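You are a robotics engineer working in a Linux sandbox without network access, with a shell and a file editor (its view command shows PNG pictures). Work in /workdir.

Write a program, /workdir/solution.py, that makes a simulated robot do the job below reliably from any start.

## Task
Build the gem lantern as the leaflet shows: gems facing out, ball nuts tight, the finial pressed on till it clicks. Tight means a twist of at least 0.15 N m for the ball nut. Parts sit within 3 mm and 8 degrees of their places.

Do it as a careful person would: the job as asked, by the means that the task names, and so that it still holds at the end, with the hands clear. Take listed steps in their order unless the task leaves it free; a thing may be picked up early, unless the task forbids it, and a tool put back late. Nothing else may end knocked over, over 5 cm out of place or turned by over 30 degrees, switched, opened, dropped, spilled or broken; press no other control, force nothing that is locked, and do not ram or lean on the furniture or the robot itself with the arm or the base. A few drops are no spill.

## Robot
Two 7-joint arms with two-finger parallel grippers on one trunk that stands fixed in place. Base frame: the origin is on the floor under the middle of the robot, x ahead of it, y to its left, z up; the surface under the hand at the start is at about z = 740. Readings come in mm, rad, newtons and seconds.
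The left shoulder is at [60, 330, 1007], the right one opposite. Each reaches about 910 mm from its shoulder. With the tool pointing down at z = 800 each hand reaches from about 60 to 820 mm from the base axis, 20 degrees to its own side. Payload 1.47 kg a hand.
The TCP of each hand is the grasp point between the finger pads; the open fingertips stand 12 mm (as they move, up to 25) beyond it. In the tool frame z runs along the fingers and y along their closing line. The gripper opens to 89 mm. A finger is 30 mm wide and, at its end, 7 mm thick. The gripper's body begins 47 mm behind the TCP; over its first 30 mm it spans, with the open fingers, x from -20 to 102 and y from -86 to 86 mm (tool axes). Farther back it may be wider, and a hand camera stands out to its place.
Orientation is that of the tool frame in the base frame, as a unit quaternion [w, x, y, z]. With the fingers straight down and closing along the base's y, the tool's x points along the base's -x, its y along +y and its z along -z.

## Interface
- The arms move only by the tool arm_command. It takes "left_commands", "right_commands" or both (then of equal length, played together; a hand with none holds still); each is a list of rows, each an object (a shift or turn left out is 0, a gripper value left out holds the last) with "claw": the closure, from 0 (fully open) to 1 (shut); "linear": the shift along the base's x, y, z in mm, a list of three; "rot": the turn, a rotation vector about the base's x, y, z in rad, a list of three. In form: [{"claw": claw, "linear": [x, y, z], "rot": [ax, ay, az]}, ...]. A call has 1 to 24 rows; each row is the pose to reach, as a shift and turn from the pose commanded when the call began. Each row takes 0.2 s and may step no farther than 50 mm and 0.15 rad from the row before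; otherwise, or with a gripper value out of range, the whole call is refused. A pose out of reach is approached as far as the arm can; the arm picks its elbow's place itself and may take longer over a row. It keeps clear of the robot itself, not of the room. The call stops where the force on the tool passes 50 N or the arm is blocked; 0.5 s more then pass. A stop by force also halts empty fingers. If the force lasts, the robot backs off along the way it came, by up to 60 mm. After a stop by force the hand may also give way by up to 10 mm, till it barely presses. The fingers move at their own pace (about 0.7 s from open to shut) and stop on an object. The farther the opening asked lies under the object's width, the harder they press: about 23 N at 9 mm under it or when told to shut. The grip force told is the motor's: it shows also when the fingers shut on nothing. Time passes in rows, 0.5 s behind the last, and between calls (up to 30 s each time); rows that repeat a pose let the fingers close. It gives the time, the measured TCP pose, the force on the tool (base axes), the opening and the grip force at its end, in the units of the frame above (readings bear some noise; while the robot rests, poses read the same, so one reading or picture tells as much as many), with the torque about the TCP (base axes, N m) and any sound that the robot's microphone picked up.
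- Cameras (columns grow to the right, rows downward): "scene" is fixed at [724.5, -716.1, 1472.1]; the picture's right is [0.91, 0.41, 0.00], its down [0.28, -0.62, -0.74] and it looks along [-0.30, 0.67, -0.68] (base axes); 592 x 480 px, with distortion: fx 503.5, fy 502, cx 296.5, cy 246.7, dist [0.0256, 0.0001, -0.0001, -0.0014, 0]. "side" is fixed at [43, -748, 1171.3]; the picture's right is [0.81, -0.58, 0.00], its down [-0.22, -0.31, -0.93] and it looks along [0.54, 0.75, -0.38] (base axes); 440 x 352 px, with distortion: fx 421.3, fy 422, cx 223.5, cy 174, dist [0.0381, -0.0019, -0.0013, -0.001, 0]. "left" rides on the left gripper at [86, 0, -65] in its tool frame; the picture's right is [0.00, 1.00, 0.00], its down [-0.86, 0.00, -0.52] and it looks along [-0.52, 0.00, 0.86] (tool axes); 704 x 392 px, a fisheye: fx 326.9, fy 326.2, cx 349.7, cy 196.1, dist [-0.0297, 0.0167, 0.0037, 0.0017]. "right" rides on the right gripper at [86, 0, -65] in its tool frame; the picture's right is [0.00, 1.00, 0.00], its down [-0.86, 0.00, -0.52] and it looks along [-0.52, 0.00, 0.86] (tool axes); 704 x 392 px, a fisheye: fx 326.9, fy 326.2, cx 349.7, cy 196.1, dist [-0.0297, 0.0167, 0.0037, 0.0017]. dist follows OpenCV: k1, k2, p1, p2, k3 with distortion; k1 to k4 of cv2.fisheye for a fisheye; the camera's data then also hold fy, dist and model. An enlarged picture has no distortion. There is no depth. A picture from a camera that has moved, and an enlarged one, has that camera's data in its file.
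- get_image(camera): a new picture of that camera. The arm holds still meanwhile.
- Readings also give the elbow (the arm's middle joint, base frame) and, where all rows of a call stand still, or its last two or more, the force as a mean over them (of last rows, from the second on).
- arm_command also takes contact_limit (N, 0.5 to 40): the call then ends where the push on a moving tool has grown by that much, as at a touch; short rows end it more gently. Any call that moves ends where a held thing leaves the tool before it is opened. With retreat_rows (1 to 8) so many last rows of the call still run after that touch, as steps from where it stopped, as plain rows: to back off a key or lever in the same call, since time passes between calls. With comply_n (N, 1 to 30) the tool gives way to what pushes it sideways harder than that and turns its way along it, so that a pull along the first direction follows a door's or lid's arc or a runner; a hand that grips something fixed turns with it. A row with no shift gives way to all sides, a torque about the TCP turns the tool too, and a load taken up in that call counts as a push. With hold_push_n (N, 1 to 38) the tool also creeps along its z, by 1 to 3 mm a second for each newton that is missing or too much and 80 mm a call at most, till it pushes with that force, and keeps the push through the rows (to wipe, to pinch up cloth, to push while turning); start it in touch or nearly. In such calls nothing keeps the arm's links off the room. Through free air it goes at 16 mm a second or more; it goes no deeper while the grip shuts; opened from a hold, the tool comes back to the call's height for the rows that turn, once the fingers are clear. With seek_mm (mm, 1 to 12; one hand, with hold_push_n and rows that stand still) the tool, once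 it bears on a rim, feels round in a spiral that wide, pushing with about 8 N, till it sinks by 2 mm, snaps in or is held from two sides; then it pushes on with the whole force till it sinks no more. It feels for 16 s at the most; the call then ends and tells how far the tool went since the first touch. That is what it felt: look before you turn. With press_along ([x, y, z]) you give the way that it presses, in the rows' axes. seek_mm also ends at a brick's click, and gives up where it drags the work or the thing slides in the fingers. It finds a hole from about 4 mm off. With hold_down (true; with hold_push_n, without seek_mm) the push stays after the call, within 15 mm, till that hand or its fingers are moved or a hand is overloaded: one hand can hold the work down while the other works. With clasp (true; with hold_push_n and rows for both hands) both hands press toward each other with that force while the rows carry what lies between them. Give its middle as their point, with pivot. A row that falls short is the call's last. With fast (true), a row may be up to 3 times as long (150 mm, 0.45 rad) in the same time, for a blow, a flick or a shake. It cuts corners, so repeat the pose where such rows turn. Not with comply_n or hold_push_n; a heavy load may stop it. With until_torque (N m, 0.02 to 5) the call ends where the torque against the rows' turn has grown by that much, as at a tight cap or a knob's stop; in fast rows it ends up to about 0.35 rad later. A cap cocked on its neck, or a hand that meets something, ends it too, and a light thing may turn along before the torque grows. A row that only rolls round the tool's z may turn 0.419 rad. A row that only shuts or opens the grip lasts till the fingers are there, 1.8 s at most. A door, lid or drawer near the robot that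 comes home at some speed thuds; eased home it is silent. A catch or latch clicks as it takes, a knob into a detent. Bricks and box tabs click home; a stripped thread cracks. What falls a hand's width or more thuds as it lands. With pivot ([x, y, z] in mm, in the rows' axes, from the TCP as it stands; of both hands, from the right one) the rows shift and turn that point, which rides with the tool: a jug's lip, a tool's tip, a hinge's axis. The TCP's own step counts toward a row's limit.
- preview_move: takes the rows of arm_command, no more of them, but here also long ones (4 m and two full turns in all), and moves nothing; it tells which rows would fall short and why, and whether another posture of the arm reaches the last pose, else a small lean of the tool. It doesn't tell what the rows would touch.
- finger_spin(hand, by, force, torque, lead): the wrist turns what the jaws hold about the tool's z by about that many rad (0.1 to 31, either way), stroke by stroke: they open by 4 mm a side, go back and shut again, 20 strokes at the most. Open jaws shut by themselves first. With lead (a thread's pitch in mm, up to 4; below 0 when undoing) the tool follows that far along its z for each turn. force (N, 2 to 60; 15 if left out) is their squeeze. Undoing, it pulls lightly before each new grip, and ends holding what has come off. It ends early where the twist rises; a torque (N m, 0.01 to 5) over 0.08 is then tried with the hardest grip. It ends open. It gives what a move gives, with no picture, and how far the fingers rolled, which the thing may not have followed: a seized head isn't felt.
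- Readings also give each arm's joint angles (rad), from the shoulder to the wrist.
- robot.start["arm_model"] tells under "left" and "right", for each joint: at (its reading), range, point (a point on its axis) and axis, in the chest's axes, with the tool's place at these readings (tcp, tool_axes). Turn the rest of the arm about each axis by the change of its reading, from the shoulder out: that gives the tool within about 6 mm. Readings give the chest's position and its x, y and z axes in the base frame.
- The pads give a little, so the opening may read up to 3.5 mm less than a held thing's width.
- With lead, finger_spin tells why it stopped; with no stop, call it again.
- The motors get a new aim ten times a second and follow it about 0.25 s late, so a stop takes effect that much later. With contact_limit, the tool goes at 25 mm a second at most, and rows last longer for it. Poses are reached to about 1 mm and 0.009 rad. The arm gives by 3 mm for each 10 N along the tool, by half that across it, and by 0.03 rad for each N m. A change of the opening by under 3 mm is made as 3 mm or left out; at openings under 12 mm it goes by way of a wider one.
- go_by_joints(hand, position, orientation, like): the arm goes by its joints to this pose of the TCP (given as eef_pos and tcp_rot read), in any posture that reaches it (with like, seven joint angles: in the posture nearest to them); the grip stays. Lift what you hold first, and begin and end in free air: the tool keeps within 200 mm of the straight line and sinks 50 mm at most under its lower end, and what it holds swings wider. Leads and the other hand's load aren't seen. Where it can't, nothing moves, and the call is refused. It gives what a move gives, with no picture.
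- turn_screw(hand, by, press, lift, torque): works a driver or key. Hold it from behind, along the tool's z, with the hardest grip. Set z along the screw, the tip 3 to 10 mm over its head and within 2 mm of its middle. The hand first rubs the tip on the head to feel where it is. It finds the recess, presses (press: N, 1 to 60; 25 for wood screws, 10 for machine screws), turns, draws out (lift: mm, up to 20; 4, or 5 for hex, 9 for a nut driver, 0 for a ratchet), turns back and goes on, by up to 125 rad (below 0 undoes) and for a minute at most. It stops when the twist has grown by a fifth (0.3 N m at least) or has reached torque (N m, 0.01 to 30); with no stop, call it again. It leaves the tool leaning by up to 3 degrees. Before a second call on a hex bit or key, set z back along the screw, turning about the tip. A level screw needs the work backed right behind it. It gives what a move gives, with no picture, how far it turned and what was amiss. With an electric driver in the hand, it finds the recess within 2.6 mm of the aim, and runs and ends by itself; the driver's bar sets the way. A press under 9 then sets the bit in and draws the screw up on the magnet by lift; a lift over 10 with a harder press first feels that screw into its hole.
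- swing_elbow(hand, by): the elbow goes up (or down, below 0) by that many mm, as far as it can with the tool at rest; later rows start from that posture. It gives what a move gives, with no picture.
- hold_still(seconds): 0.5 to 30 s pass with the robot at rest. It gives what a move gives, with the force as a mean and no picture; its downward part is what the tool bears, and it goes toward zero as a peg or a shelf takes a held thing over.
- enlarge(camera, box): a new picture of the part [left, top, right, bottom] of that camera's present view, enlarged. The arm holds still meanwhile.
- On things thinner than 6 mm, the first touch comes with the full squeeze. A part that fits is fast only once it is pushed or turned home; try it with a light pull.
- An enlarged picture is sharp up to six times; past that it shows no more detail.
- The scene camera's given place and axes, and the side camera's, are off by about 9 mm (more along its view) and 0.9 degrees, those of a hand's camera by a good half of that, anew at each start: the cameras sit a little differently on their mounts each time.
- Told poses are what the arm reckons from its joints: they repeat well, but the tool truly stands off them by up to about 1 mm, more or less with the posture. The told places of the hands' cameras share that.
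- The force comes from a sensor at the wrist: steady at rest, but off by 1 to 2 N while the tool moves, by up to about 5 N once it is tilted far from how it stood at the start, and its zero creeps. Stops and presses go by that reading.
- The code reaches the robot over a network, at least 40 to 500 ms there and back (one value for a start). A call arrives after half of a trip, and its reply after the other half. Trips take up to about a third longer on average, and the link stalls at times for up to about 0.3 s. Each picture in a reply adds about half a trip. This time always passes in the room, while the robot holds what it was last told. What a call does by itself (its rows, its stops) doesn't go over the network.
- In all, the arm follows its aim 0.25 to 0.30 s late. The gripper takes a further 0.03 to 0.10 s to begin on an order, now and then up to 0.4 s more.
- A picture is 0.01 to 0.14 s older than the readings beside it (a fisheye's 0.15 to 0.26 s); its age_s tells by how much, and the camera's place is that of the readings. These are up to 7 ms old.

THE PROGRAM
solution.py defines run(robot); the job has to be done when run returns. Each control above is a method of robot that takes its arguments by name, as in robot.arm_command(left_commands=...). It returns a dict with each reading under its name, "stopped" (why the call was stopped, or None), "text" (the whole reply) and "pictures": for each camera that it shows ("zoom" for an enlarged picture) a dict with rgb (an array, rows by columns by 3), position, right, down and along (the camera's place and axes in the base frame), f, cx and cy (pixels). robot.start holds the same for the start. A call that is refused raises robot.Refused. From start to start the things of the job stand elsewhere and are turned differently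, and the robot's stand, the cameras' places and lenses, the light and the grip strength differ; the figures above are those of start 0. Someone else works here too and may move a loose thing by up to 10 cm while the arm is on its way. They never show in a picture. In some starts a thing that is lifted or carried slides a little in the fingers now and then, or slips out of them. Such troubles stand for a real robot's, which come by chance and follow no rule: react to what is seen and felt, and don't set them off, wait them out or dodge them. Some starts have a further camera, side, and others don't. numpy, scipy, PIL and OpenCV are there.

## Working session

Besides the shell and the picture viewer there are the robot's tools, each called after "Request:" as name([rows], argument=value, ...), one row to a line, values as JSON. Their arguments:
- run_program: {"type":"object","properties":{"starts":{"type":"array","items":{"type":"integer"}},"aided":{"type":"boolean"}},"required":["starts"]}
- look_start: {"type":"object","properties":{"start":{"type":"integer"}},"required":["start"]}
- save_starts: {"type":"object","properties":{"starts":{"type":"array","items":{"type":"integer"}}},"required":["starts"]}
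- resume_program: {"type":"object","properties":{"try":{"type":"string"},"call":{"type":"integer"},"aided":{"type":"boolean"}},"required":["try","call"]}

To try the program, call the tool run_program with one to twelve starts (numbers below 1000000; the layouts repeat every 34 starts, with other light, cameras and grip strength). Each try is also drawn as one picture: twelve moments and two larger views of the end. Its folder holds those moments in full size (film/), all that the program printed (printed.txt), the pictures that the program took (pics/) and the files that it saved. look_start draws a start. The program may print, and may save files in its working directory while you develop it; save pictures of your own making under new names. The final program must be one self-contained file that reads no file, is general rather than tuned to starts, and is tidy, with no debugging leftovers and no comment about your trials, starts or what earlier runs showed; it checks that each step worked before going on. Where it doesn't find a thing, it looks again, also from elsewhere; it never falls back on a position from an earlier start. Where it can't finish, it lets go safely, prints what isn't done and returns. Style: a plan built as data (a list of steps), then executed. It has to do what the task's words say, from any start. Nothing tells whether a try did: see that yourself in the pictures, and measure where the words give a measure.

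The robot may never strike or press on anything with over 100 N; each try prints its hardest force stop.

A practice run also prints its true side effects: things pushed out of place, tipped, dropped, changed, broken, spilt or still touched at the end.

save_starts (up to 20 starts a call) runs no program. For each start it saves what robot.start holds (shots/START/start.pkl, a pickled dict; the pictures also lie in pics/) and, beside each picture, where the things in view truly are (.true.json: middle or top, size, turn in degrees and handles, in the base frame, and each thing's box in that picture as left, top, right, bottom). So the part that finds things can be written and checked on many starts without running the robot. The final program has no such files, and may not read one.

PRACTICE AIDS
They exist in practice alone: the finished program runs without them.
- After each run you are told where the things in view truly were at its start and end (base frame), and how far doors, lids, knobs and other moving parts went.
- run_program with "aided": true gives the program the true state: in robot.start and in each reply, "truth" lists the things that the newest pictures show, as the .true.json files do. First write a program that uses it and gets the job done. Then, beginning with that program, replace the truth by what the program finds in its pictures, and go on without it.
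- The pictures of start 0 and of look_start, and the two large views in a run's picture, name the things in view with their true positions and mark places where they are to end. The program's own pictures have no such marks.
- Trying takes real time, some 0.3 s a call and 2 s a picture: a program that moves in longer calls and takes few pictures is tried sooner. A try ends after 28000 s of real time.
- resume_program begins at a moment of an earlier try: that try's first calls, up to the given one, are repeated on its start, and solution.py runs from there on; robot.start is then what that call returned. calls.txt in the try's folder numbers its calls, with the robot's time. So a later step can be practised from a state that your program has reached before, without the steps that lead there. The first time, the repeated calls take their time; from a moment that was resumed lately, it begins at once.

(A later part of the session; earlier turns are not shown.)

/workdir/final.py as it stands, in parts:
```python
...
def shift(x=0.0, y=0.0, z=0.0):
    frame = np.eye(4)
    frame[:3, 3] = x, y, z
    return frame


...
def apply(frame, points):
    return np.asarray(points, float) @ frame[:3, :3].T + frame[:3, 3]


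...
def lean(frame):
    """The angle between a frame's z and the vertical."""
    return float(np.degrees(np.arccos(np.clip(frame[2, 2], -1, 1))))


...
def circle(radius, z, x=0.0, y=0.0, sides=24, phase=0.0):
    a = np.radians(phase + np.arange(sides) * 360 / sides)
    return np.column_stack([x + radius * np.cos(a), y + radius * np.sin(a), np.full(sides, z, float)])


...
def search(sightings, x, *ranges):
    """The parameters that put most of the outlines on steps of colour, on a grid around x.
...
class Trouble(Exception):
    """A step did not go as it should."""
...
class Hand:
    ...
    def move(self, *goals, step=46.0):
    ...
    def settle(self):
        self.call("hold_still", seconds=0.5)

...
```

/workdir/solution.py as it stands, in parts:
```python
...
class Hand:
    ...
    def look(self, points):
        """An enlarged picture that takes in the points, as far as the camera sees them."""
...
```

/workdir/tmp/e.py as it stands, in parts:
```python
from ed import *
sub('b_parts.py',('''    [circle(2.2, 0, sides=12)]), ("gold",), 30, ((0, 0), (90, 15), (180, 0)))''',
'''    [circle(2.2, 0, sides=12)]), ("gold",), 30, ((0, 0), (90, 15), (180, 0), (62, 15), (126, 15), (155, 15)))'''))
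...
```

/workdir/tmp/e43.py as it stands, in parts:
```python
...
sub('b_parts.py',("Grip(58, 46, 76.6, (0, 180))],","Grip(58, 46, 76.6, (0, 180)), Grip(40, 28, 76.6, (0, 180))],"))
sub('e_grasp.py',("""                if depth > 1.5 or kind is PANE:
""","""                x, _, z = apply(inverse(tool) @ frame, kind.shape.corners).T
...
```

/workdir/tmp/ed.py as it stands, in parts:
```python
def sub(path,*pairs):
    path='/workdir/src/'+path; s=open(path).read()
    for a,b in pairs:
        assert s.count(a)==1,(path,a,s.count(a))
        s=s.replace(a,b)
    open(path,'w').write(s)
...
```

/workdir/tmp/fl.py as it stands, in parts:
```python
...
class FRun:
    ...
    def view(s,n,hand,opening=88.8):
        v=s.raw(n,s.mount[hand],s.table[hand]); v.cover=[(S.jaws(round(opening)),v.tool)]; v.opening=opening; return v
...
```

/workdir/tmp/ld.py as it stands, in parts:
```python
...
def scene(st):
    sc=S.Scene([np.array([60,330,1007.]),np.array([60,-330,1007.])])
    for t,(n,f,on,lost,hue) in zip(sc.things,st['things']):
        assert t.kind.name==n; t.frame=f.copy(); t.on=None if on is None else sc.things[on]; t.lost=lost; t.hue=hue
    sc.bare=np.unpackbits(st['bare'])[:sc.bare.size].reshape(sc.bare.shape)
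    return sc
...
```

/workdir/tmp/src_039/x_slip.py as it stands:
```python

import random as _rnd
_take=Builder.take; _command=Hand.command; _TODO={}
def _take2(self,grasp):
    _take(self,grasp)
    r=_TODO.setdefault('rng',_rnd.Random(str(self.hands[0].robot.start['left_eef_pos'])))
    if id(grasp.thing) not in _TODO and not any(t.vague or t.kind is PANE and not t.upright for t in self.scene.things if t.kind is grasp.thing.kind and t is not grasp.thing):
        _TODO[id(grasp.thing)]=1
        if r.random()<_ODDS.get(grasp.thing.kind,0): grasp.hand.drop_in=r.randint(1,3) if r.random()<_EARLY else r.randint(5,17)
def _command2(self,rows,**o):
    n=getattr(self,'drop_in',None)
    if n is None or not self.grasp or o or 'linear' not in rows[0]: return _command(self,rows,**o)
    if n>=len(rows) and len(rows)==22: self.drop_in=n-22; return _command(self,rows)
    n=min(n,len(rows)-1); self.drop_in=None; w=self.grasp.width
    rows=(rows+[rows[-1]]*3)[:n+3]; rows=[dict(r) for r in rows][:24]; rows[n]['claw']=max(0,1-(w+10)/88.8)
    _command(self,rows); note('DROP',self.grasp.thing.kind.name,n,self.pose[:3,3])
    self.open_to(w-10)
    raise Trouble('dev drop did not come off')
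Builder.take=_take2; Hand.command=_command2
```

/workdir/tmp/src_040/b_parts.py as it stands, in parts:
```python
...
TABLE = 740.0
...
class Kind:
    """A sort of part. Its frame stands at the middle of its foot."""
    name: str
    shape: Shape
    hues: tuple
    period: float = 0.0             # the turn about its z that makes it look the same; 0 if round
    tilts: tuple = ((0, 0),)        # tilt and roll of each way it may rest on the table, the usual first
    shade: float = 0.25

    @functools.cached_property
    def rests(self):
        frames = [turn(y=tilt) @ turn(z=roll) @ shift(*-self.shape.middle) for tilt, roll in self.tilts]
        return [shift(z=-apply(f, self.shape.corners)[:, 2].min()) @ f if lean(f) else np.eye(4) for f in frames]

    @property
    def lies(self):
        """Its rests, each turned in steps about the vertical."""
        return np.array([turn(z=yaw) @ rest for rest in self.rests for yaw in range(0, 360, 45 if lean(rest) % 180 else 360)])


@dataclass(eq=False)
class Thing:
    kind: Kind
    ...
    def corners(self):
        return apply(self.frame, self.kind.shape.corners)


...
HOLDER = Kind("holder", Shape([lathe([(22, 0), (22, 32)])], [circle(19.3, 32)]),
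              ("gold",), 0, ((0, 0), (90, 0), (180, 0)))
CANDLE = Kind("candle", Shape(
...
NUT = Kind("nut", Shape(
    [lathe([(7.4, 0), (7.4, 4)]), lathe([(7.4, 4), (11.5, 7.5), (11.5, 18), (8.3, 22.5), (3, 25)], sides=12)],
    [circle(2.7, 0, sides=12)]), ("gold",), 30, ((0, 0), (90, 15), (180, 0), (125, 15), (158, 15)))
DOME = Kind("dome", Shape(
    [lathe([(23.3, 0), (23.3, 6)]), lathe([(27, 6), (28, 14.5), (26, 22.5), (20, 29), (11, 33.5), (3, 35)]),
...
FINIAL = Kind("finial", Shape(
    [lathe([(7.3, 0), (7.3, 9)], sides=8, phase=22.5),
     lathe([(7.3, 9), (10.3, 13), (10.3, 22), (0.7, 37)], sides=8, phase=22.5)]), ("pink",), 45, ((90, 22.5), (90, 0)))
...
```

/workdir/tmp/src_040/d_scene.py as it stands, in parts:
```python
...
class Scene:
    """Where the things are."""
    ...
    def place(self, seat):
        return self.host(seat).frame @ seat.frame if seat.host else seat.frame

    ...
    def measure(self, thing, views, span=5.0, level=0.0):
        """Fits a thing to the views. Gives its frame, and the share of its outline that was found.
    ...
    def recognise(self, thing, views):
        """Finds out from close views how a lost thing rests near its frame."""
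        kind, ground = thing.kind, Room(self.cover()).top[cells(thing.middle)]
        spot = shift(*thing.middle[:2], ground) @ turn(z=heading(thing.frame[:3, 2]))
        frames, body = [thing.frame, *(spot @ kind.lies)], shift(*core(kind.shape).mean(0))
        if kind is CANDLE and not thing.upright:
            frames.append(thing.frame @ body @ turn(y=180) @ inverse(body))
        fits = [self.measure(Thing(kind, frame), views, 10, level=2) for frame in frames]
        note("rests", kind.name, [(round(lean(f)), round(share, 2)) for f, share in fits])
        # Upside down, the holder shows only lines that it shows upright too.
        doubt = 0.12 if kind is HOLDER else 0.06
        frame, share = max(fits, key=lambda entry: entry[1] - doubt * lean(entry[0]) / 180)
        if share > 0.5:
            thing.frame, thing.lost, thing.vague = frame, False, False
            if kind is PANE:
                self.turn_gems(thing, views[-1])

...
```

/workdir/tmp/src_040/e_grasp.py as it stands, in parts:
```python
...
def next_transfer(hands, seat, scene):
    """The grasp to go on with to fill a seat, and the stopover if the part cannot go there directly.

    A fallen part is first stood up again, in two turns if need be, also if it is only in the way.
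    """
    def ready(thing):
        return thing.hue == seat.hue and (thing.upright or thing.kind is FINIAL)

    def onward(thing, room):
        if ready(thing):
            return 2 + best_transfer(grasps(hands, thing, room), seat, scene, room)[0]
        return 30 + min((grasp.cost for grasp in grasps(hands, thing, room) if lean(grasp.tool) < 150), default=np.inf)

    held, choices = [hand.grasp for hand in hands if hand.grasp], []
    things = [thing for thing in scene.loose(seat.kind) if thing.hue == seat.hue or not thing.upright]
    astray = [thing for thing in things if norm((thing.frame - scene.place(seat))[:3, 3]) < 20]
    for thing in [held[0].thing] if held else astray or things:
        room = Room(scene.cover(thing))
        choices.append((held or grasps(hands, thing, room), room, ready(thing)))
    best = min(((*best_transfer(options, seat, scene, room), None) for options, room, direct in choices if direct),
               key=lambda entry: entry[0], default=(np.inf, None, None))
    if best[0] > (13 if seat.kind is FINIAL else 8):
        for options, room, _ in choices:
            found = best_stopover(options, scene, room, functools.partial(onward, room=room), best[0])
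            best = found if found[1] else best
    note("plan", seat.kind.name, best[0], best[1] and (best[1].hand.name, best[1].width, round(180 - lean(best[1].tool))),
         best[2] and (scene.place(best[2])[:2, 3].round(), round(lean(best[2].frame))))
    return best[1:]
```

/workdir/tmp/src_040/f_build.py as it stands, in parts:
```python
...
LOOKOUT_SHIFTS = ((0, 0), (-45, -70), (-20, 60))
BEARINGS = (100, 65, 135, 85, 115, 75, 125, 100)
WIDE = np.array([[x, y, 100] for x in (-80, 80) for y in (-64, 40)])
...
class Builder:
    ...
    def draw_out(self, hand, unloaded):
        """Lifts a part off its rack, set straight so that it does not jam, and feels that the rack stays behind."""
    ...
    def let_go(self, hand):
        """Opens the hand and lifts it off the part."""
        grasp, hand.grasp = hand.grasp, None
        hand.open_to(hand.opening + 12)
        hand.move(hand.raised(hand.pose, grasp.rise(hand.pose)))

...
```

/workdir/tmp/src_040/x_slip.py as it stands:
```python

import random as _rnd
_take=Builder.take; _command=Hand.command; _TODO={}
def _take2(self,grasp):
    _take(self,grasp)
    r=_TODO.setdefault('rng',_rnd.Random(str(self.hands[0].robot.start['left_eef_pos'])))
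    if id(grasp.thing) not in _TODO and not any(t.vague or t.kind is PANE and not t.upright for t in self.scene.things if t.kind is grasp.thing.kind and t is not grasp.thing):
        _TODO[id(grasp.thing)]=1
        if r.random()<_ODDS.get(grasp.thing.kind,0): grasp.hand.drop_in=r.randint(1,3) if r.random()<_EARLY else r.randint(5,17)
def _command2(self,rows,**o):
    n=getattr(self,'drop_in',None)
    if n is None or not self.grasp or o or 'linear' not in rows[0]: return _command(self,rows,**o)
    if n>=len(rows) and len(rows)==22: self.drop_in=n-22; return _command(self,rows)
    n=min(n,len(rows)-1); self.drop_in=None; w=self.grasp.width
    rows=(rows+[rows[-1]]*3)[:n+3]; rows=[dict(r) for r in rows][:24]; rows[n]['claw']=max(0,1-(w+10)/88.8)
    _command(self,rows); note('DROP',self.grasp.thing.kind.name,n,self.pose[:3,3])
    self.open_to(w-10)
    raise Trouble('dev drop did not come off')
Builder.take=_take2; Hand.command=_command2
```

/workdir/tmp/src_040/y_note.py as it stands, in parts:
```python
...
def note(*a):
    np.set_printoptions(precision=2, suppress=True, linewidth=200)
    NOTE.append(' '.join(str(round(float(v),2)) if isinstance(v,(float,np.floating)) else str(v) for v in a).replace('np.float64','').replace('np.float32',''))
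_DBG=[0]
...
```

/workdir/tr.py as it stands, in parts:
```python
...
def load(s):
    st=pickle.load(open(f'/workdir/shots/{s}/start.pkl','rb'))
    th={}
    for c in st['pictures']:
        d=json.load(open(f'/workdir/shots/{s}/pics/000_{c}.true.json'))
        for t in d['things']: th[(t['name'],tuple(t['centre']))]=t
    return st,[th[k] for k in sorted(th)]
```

View /workdir/tmp/m.png

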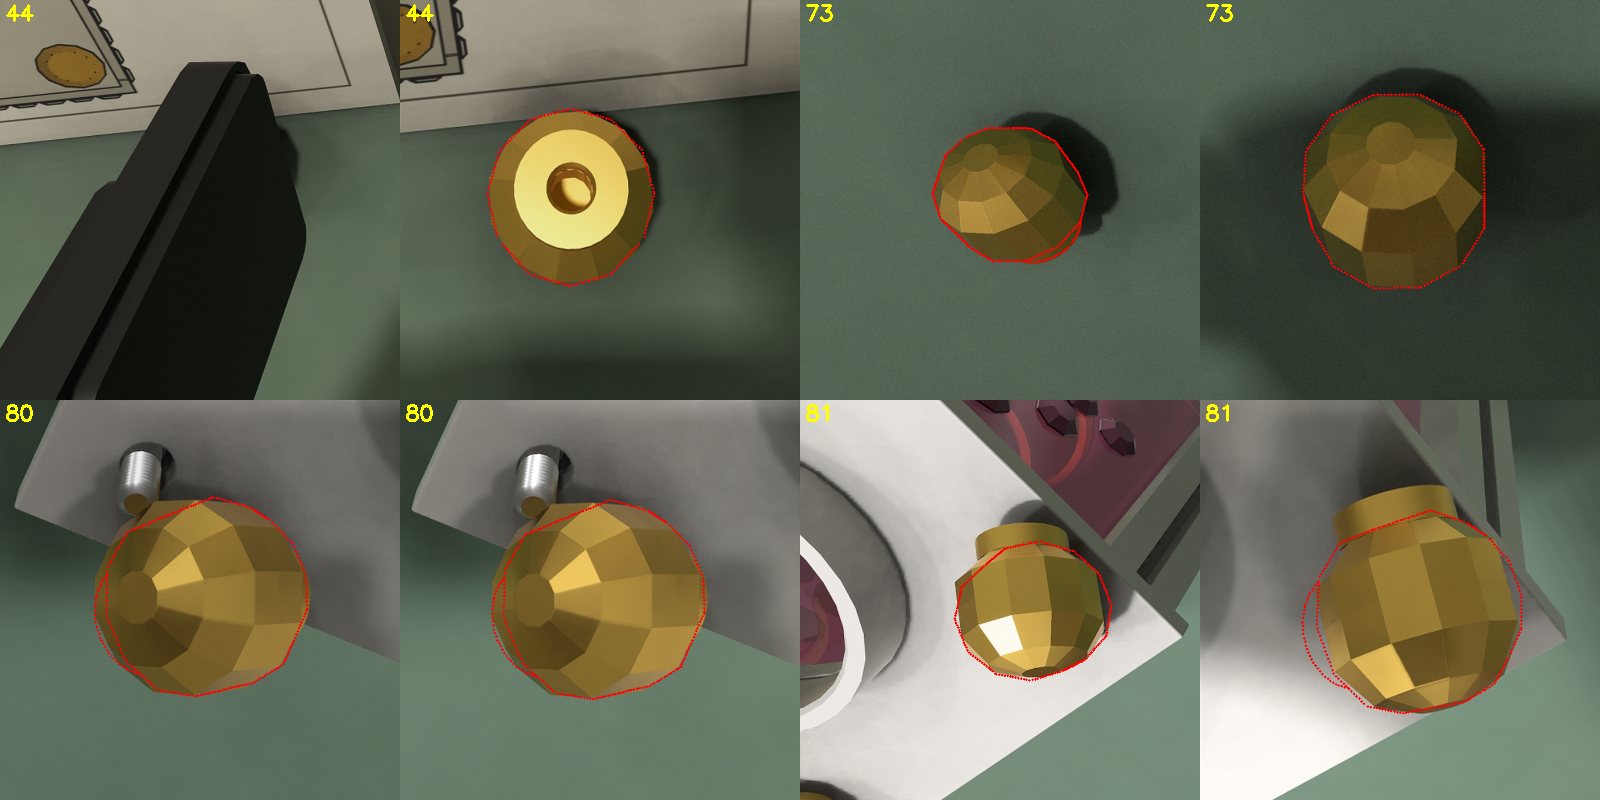

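```bash
cd /workdir; python3 - <<'EOF'
import glob,re,numpy as np
A={'align':[], 'close':[]}; L=[]
for f in sorted(glob.glob('runs/03[5679]_*/notes.txt')):
    kind=None
    for l in open(f):
        if l.startswith('plan '): kind=l.split()[1]
        m=re.match(r' (align|close) \[.*?\] \[(.*?)\]',l)
        if m and kind=='nut': A[m.group(1)].append((float(m.group(2).split()[0]),f[5:17]))
        m=re.match(r'see nut \w+ \[.*?\] \[.*?\] ([\d.]+) ([\d.]+)',l)
        if m: L.append((float(m.group(2)),f[5:17],l.split()[-1]))
for k,v in A.items(): print(k,len(v),np.percentile([a for a,_ in v],[0,1,3,10,50]),sorted(v)[:8])
print(len(L),np.percentile([a[0] for a in L],[0,1,3,10,50])); print(sorted(L)[:30])
EOF
grep -n 'def measure' -A22 src/d_scene.py; grep -n 'def locate' -A14 src/f_build.py;  grep -n 'def tighten' -A22 src/f_build.py; grep -n 'def take' -A34 src/f_build.py
```

```text
align 189 [0.59   0.6476 0.6928 0.75   0.86  ] [(0.59, '036_start341'), (0.63, '036_start363'), (0.65, '035_start324'), (0.65, '035_start324'), (0.68, '035_start318'), (0.68, '036_start366'), (0.7, '036_start341'), (0.7, '036_start347')]
close 185 [0.64   0.6668 0.7264 0.84   0.92  ] [(0.64, '036_start363'), (0.65, '036_start341'), (0.67, '035_start324'), (0.68, '035_start331'), (0.68, '036_start366'), (0.69, '035_start324'), (0.76, '035_start318'), (0.76, '036_start341')]
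1864 [0.07   0.7363 0.77   0.85   0.97  ]
[(0.07, '036_start372', 'd071'), (0.11, '037_start379', 'd092'), (0.15, '039_start433', 'd056'), (0.24, '039_start423', 'd087'), (0.66, '037_start396', 'd140'), (0.67, '036_start353', 'd075'), (0.69, '036_start341', 'd096'), (0.69, '036_start341', 'd097'), (0.69, '037_start396', 'd116'), (0.7, '037_start396', 'd122'), (0.71, '036_start344', 'd070'), (0.72, '035_start309', 'd117'), (0.72, '036_start344', 'd082'), (0.72, '037_start396', 'd143'), (0.72, '037_start401', 'd088'), (0.73, '037_start394', 'd077'), (0.73, '037_start396', 'd137'), (0.73, '039_start426', 'd117'), (0.73, '039_start439', 'd068'), (0.74, '035_start327', 'd080'), (0.74, '036_start344', 'd072'), (0.74, '036_start369', 'd084'), (0.74, '037_start391', 'd066'), (0.74, '037_start394', 'd075'), (0.74, '037_start396', 'd109'), (0.74, '037_start396', 'd117'), (0.74, '037_start396', 'd135'), (0.74, '037_start396', 'd158'), (0.74, '037_start398', 'd069'), (0.75, '037_start404', 'd107')]
144:    def measure(self, thing, views, span=5.0, level=0.0):
145-        """Fits a thing to the views. Gives its frame, and the share of its outline that was found.
146-
147-        It may be off by span to the side, and by level in height.
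148-        """
149-        kind, cover = thing.kind, self.cover(thing)
150-        sightings = [Sighting(view, kind.shape, moved(thing), cover, shade=kind.shade) for view in views]
151-        step = max(1.0, span / 6)
152-        swing = np.degrees(step / max(norm(thing.corners[:, :2] - thing.middle[:2]).max(), 15)) * 1.5
153-        round_ = abs(thing.frame[2, 2]) > 0.98 and kind.period < 45
154-        leaning, askew = thing.upright and kind is PANE, not thing.upright and kind in OTHER_END and len(views) > 1
155-        x = search(sightings, np.zeros(6), (0, span, step), (1, span, step), (3, 0 if round_ else 3 * swing, swing),
156-                   (4, 4 * leaning * (span > 4), 2))
157-        spread = [5, 5, 5, 10, 10, 10] if askew else [5, 5, level, 0 if round_ else 10, 2 * leaning, 0]
158-        x, share = fit(sightings, x, spread, (1.5 * step, 1.2, 0.8, 0.5, 0.4))
159-        return moved(thing)(x), share
160-
161-    def recognise(self, thing, views):
162-        """Finds out from close views how a lost thing rests near its frame."""
163-        kind, ground = thing.kind, Room(self.cover()).top[cells(thing.middle)]
164-        spot = shift(*thing.middle[:2], ground) @ turn(z=heading(thing.frame[:3, 2]))
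165-        frames, body = [thing.frame, *(spot @ kind.lies)], shift(*core(kind.shape).mean(0))
166-        if kind is CANDLE and not thing.upright:
133:    def locate(self, hand, thing, span, views=()):
134-        """Measures a thing from close by, also in earlier views; it counts as lost if it is not there."""
135-        hand.settle()
136-        views = [*views, hand.look(thing.corners)]
137-        frame, share = self.scene.measure(thing, views, span, level=1.5 * (span < 5))
138-        note("see", thing.kind.name, hand.name, frame[:3, 3], (frame - thing.frame)[:3, 3], lean(frame), share)
139-        debug([Sighting(view, thing.kind.shape, lambda x: frame, self.scene.cover(thing)) for view in views[-1:]], None)
140-        if share < 0.45:
141-            self.scene.lose(thing)
142-            raise Trouble(f"the {thing.kind.name} is no longer where it was")
143-        self.scene.put(thing, frame)
144-
145-    def look_from_side(self, grasp):
146-        """A view of a thing from beside the way to it; of a standing pane from where its gems should be."""
147-        hand, thing, room = grasp.hand, grasp.thing, Room(self.scene.cover())
508:    def tighten(self, seat):
509-        """Runs a nut down its rod till the twist rises, and sees that it lies on the top."""
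510-        grasp = self.upright_grasp(seat)
511-        hand, nut, tight = grasp.hand, grasp.thing, False
512-        for _ in range(6):
513-            self.reach_for(grasp)
514-            reply = hand.call("finger_spin", hand=hand.name, by=15, force=15, torque=0.21, lead=0.8)
515-            note("spin", reply["text"].split("chest axes")[1].split("\n", 1)[-1].replace("\n", " | "))
516-            hand.move(grasp.above)
517-            if tight := "rose to the torque" in reply["text"]:
518-                break
519-        self.locate(hand, nut, 4)
520-        place = self.scene.place(seat)
521-        note(" nut z", (nut.frame - place)[:3, 3])
522-        if not tight or nut.frame[2, 3] > place[2, 3] + 3:
523-            raise Trouble("the nut is not tight on the top")
524-        nut.frame = place
525-
526-    def press(self, seat):
527-        """Takes the finial from above and pushes it down, a little harder each time, till it is heard to click."""
528-        grasp = self.upright_grasp(seat)
529-        hand = grasp.hand
530-        if not self.clicked:
266:    def take(self, grasp):
267-        hand, thing = grasp.hand, grasp.thing
268-        self.reach_for(grasp)
269-        unloaded = hand.force
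270-        hand.open_to(grasp.width - 10)
271-        note(" grip", hand.opening, hand.force, hand.readings[hand.name + "_grasp_force"], 180 - lean(hand.pose))
272-        if not -4 < hand.opening - grasp.width < 2.5:
273-            hand.open_to(grasp.opening)
274-            thing.vague = not thing.on
275-            raise Trouble(f"the fingers did not close on the {thing.kind.name}")
276-        thing.frame, grasp.other_end, grasp.taken_at = grasp.tool @ grasp.in_hand, False, hand.pose
277-        hand.grasp = self.latest = grasp
278-        if thing.on and thing.on.kind in RACKED:
279-            self.draw_out(hand, unloaded)
280-
281-    def draw_out(self, hand, unloaded):
282-        """Lifts a part off its rack, set straight so that it does not jam, and feels that the rack stays behind."""
283-        grasp, part = hand.grasp, hand.grasp.thing
284-        straight = shift(*part.frame[:3, 3]) @ turn(z=heading(part.frame[:3, 0])) @ inverse(grasp.in_hand)
285-        hand.move(shift(z=1) @ straight, hand.raised(straight, 30), step=12)
286-        hand.settle()
287-        note(" weight", (unloaded - hand.force)[2])
288-        if (unloaded - hand.force)[2] > 1.4:
289-            hand.feel(straight, 4, 2)
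290-            self.let_go(hand)
291-            self.scene.lose(part)
292-            raise Trouble(f"the {part.kind.name} is jammed in its rack")
293-
294-    def drag(self, thing):
295-        """Slides a thing toward the open table, with the fingertips on it or just behind it."""
296-        hand, tool, step = best_drag(self.hands, thing, self.scene)
297-        half = np.ptp(thing.corners[:, 2]) / 2
298-        hand.open_to(8)
299-        self.travel(hand, shift(z=half + 25) @ tool)
300-        hand.feel(shift(z=-half - 6) @ tool, 3, 2)
```

```bash
cd /workdir; python3 - <<'EOF'
import glob,re,pickle,numpy as np
Z=[]
for f in sorted(glob.glob('runs/03[79]_*/notes.txt')):
    for l in open(f):
        m=re.match(r' nut z \[(.*)\]',l)
        if m: Z.append([float(x) for x in m.group(1).split()])
Z=np.array(Z); print(len(Z),np.percentile(Z[:,2],[0,5,25,50,75,95,100]))
for d in sorted(glob.glob('runs/039_*'))[:3]:
    L=pickle.load(open(d+'/rec.pkl','rb')); out=[]
    for i,(n,k,r) in enumerate(L):
        if n=='finger_spin':
            h=k['hand']; a=np.array(L[i-1][2][h+'_eef_pos']); b=np.array(r[h+'_eef_pos'])
            out.append('%.1f>%.1f%s'%(a[2],b[2]-a[2],'T' if 'rose to' in r['text'] else ''))
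    print(out)
EOF
grep -m3 '^spin' runs/039_start408/notes.txt | cut -c1-400
```

```text
96 [-2.33   -0.9725 -0.47   -0.205   0.0925  0.88    1.39  ]
['891.7>-2.1', '889.9>-1.7', '887.8>-1.3T', '892.1>-2.1', '890.2>-0.8', '888.7>-1.7T', '891.9>-3.0', '889.4>-1.4', '887.3>-1.0T', '891.1>-1.7', '889.9>-2.1', '888.4>-2.3T']
['893.4>-4.3', '890.4>-4.7', '888.5>-2.3T', '891.6>-1.6', '889.6>-2.1', '886.9>-0.8T', '892.0>-4.0', '892.3>-3.4', '889.1>-1.9T', '892.3>-3.4', '891.8>-3.4', '889.0>-0.9T']
['892.0>-1.6', '891.7>-2.4', '889.0>-0.9T', '892.8>-1.8', '890.9>-3.1', '888.7>-0.7T', '892.6>-1.7', '891.5>-1.2', '888.9>-1.1T', '891.1>-0.4', '889.9>-1.7', '887.3>-1.3T']
spin fingers rolled: 14.992 | strokes: 6
spin fingers rolled: 14.992 | strokes: 6
spin fingers rolled: 8.063 | strokes: 5 | stopped: the twist at the wrist rose to the torque asked for
```

```bash
cd /workdir/tmp; cat > e2.py <<'EOF'
from ed import sub
sub('b_parts.py',
('''    shade: float = 0.25

    @functools.cached_property
    def rests''','''    shade: float = 0.25
    doubt: float = 0.06             # the share of its outline that it takes more to see it upside down than upright

    @functools.cached_property
    def rests'''),
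('''              ("gold",), 0, ((0, 0), (90, 0), (180, 0)))''','''              ("gold",), 0, ((0, 0), (90, 0), (180, 0)), doubt=0.12)'''),
('''    [circle(2.7, 0, sides=12)]), ("gold",), 30, ((0, 0), (90, 15), (180, 0), (125, 15), (158, 15)))''',
 '''    [circle(2.7, 0, sides=12)]),
    ("gold",), 30, ((0, 0), (90, 15), (180, 0), (63, 15), (125, 15), (158, 15)), doubt=-0.05)'''))
sub('d_scene.py',
('''    def measure(self, thing, views, span=5.0, level=0.0):''','''    def measure(self, thing, views, span=5.0, level=0.0, rise=0.0):'''),
('''        It may be off by span to the side, and by level in height.''','''        It may be off by span to the side, and by level from a height that lies rise above its last.'''),
('''        x = search(sightings, np.zeros(6), (0, span, step), (1, span, step), (3, 0 if round_ else 3 * swing, swing),
                   (4, 4 * leaning * (span > 4), 2))''','''        x = search(sightings, rise * np.eye(6)[2], (0, span, step), (1, span, step),
                   (3, 0 if round_ else 3 * swing, swing), (4, 4 * leaning * (span > 4), 2))'''),
('''        # Upside down, the holder shows only lines that it shows upright too.
        doubt = 0.12 if kind is HOLDER else 0.06
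        frame, share = max(fits, key=lambda entry: entry[1] - doubt * lean(entry[0]) / 180)''',
'''        frame, share = max(fits, key=lambda entry: entry[1] - kind.doubt * lean(entry[0]) / 180)'''))
sub('f_build.py',
('''        frame, share = self.scene.measure(thing, views, span, level=1.5 * (span < 5))
''','''        rises = (0, -2.5, 2.5) if thing.kind is NUT and thing.on else (0,)
        fits = [self.scene.measure(thing, views, span, 1.5 * (span < 5), rise) for rise in rises]
        frame, share = max(fits, key=lambda entry: entry[1])
'''),
('''        hand, nut, tight = grasp.hand, grasp.thing, False
''','''        hand, nut, place, tight = grasp.hand, grasp.thing, self.scene.place(seat), False
'''),
('''            hand.move(grasp.above)
            if tight :=''','''            nut.frame = shift(z=max(-1.9, (place - nut.frame)[2, 3])) @ nut.frame
            hand.move(grasp.above)
            if tight :='''),
('''        place = self.scene.place(seat)
        note(" nut z"''','''        note(" nut z"'''),
('''            self.draw_out(hand, unloaded)

''','''            self.draw_out(hand, unloaded)
        elif thing.kind is NUT and thing.aloft:
            self.tug(hand, unloaded)

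    def tug(self, hand, unloaded):
        """Feels that a nut taken from the lantern is not screwed to it."""
        nut = hand.grasp.thing
        hand.move(shift(z=3) @ hand.pose)
        hand.settle()
        note(" tug", (unloaded - hand.force)[2])
        if (unloaded - hand.force)[2] > 3:
            hand.move(hand.grasp.taken_at)
            self.let_go(hand)
            nut.on = self.scene.base
            raise Trouble("the nut is fast on its rod")

'''),
('''BEARINGS = (100, 65, 135, 85, 115, 75, 125, 100)''','''BEARINGS = (100, 65, 135, 85, 115, 75, 125, 100, 65, 135, 85, 115)'''))
sub('b_parts.py',('''    @property
    def middle(self):
        return apply(self.frame, self.kind.shape.middle)
''','''    @property
    def aloft(self):
        return self.corners[:, 2].min() > TABLE + 50

    @property
    def middle(self):
        return apply(self.frame, self.kind.shape.middle)
'''))
sub('e_grasp.py',
('''    A fallen part is first stood up again, in two turns if need be, also if it is only in the way.
    """
    def ready(thing):
        return thing.hue == seat.hue and (thing.upright or thing.kind is FINIAL)
''','''    A fallen part is first stood up again, in two turns if need be, also if it is only in the way.
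    A nut on the lantern may lean any way there, so it goes by way of the table.
    """
    def ready(thing):
        return thing.hue == seat.hue and (thing.upright or thing.kind is FINIAL) and not (thing.kind is NUT and thing.aloft)
'''))
EOF
python3 e2.py; cd ..; ./mk.sh; cd tmp; cat > t9.py <<'EOF'
from fl import *
np.set_printoptions(precision=2,suppress=True)
r=FRun('040_start471')
sc=S.Scene([np.array([60,330,1007.]),np.array([60,-330,1007.])]); sc.things=[]
for z0 in (864,866):
  th=S.Thing(S.NUT,S.shift(657,95,z0))
  for n,span in ((741,3),(748,10),(752,3),(761,10),(765,3),(773,10)):
    if n in (761,773): th.frame=S.shift(z=max(-1.9,859-th.frame[2,3]))@th.frame
    v=r.view(n,'left',38); fits=[sc.measure(th,[v],span,1.5*(span<5),q) for q in (0,-2.5,2.5)]; f,sh=max(fits,key=lambda e:e[1]); print(n,f[:3,3],[(round(a[2,3],1),round(b,2)) for a,b in fits])
    th.frame=f
EOF
python3 t9.py | sed 's/np.float64//g'
```

```text
left [ 0.   4.8 -9.2  0.1 -0.1 -0.1] 0.7
right [ 2.6 -1.3 -8.6  0.  -0.2 -0.1] 0.76
741 [650.74  94.61 864.33] [((866.0), (0.38)), ((862.0), (0.38)), ((864.3), (0.74))]
748 [656.15  94.62 861.83] [((864.3), (0.93)), ((861.8), (0.95)), ((866.8), (0.63))]
752 [657.95  95.06 864.84] [((864.8), (0.9)), ((860.8), (0.7)), ((865.7), (0.9))]
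761 [658.15  95.08 862.94] [((862.9), (1.0)), ((860.4), (1.0)), ((865.4), (0.96))]
765 [656.95  95.18 861.23] [((861.2), (1.0)), ((861.1), (1.0)), ((867.6), (0.84))]
773 [657.02  94.65 859.33] [((859.3), (1.0)), ((856.8), (0.97)), ((861.8), (0.86))]
741 [651.09  94.75 865.99] [((864.0), (0.64)), ((865.5), (0.36)), ((866.0), (0.88))]
748 [657.23  94.8  863.49] [((866.0), (0.77)), ((863.5), (0.95)), ((868.5), (0.47))]
752 [656.81  94.93 862.98] [((865.1), (0.92)), ((863.0), (0.93)), ((866.2), (0.84))]
761 [655.47  94.55 858.58] [((861.1), (1.0)), ((858.6), (1.0)), ((863.6), (1.0))]
765 [656.68  95.13 860.95] [((861.0), (1.0)), ((859.9), (0.87)), ((861.1), (1.0))]
773 [656.84  94.63 859.05] [((859.1), (1.0)), ((856.6), (0.95)), ((861.6), (0.88))]
```

```bash
cd /workdir/tmp; cat > e3.py <<'EOF'
from ed import sub
sub('f_build.py',
('''        views = [*views, hand.look(thing.corners)]
        rises = (0, -2.5, 2.5) if thing.kind is NUT and thing.on else (0,)
        fits = [self.scene.measure(thing, views, span, 1.5 * (span < 5), rise) for rise in rises]
''','''        views, fits = [*views, hand.look(thing.corners)], []
        for rise in (0, -2.5, 2.5) if thing.kind is NUT and thing.on else (0,):
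            fits.append(self.scene.measure(thing, views, span, 1.5 * (span < 5), rise))
            if fits[-1][1] > 0.92:
                break
'''))
EOF
python3 e3.py; cd ..; ./mk.sh; cd tmp; python3 nc.py 44 73 79 | sed 's/: /:/g'; cd ..; cat src/x_slip.py >> solution.py; echo '_ODDS={NUT:0.5,DOME:0.3,FINIAL:0.3,HOLDER:0.2,CANDLE:0.2,TOP:0.25,POST:0.06,PANE:0.06}; _EARLY=0.7' >> solution.py; python3 -c "import solution"
```

```text
44 180 {0:0.98, 63:0.83, 90:0.66, 125:0.48, 158:0.53, 180:0.96} -> 180 False  7.6
73 0 {0:0.76, 63:0.98, 90:0.71, 125:0.78, 158:0.77, 180:0.64} -> 63 False WRONG 9.5
79 90 {0:0.62, 63:0.96, 90:0.61, 125:0.67, 158:0.51, 180:0.39} -> 63 False WRONG 5.9
```

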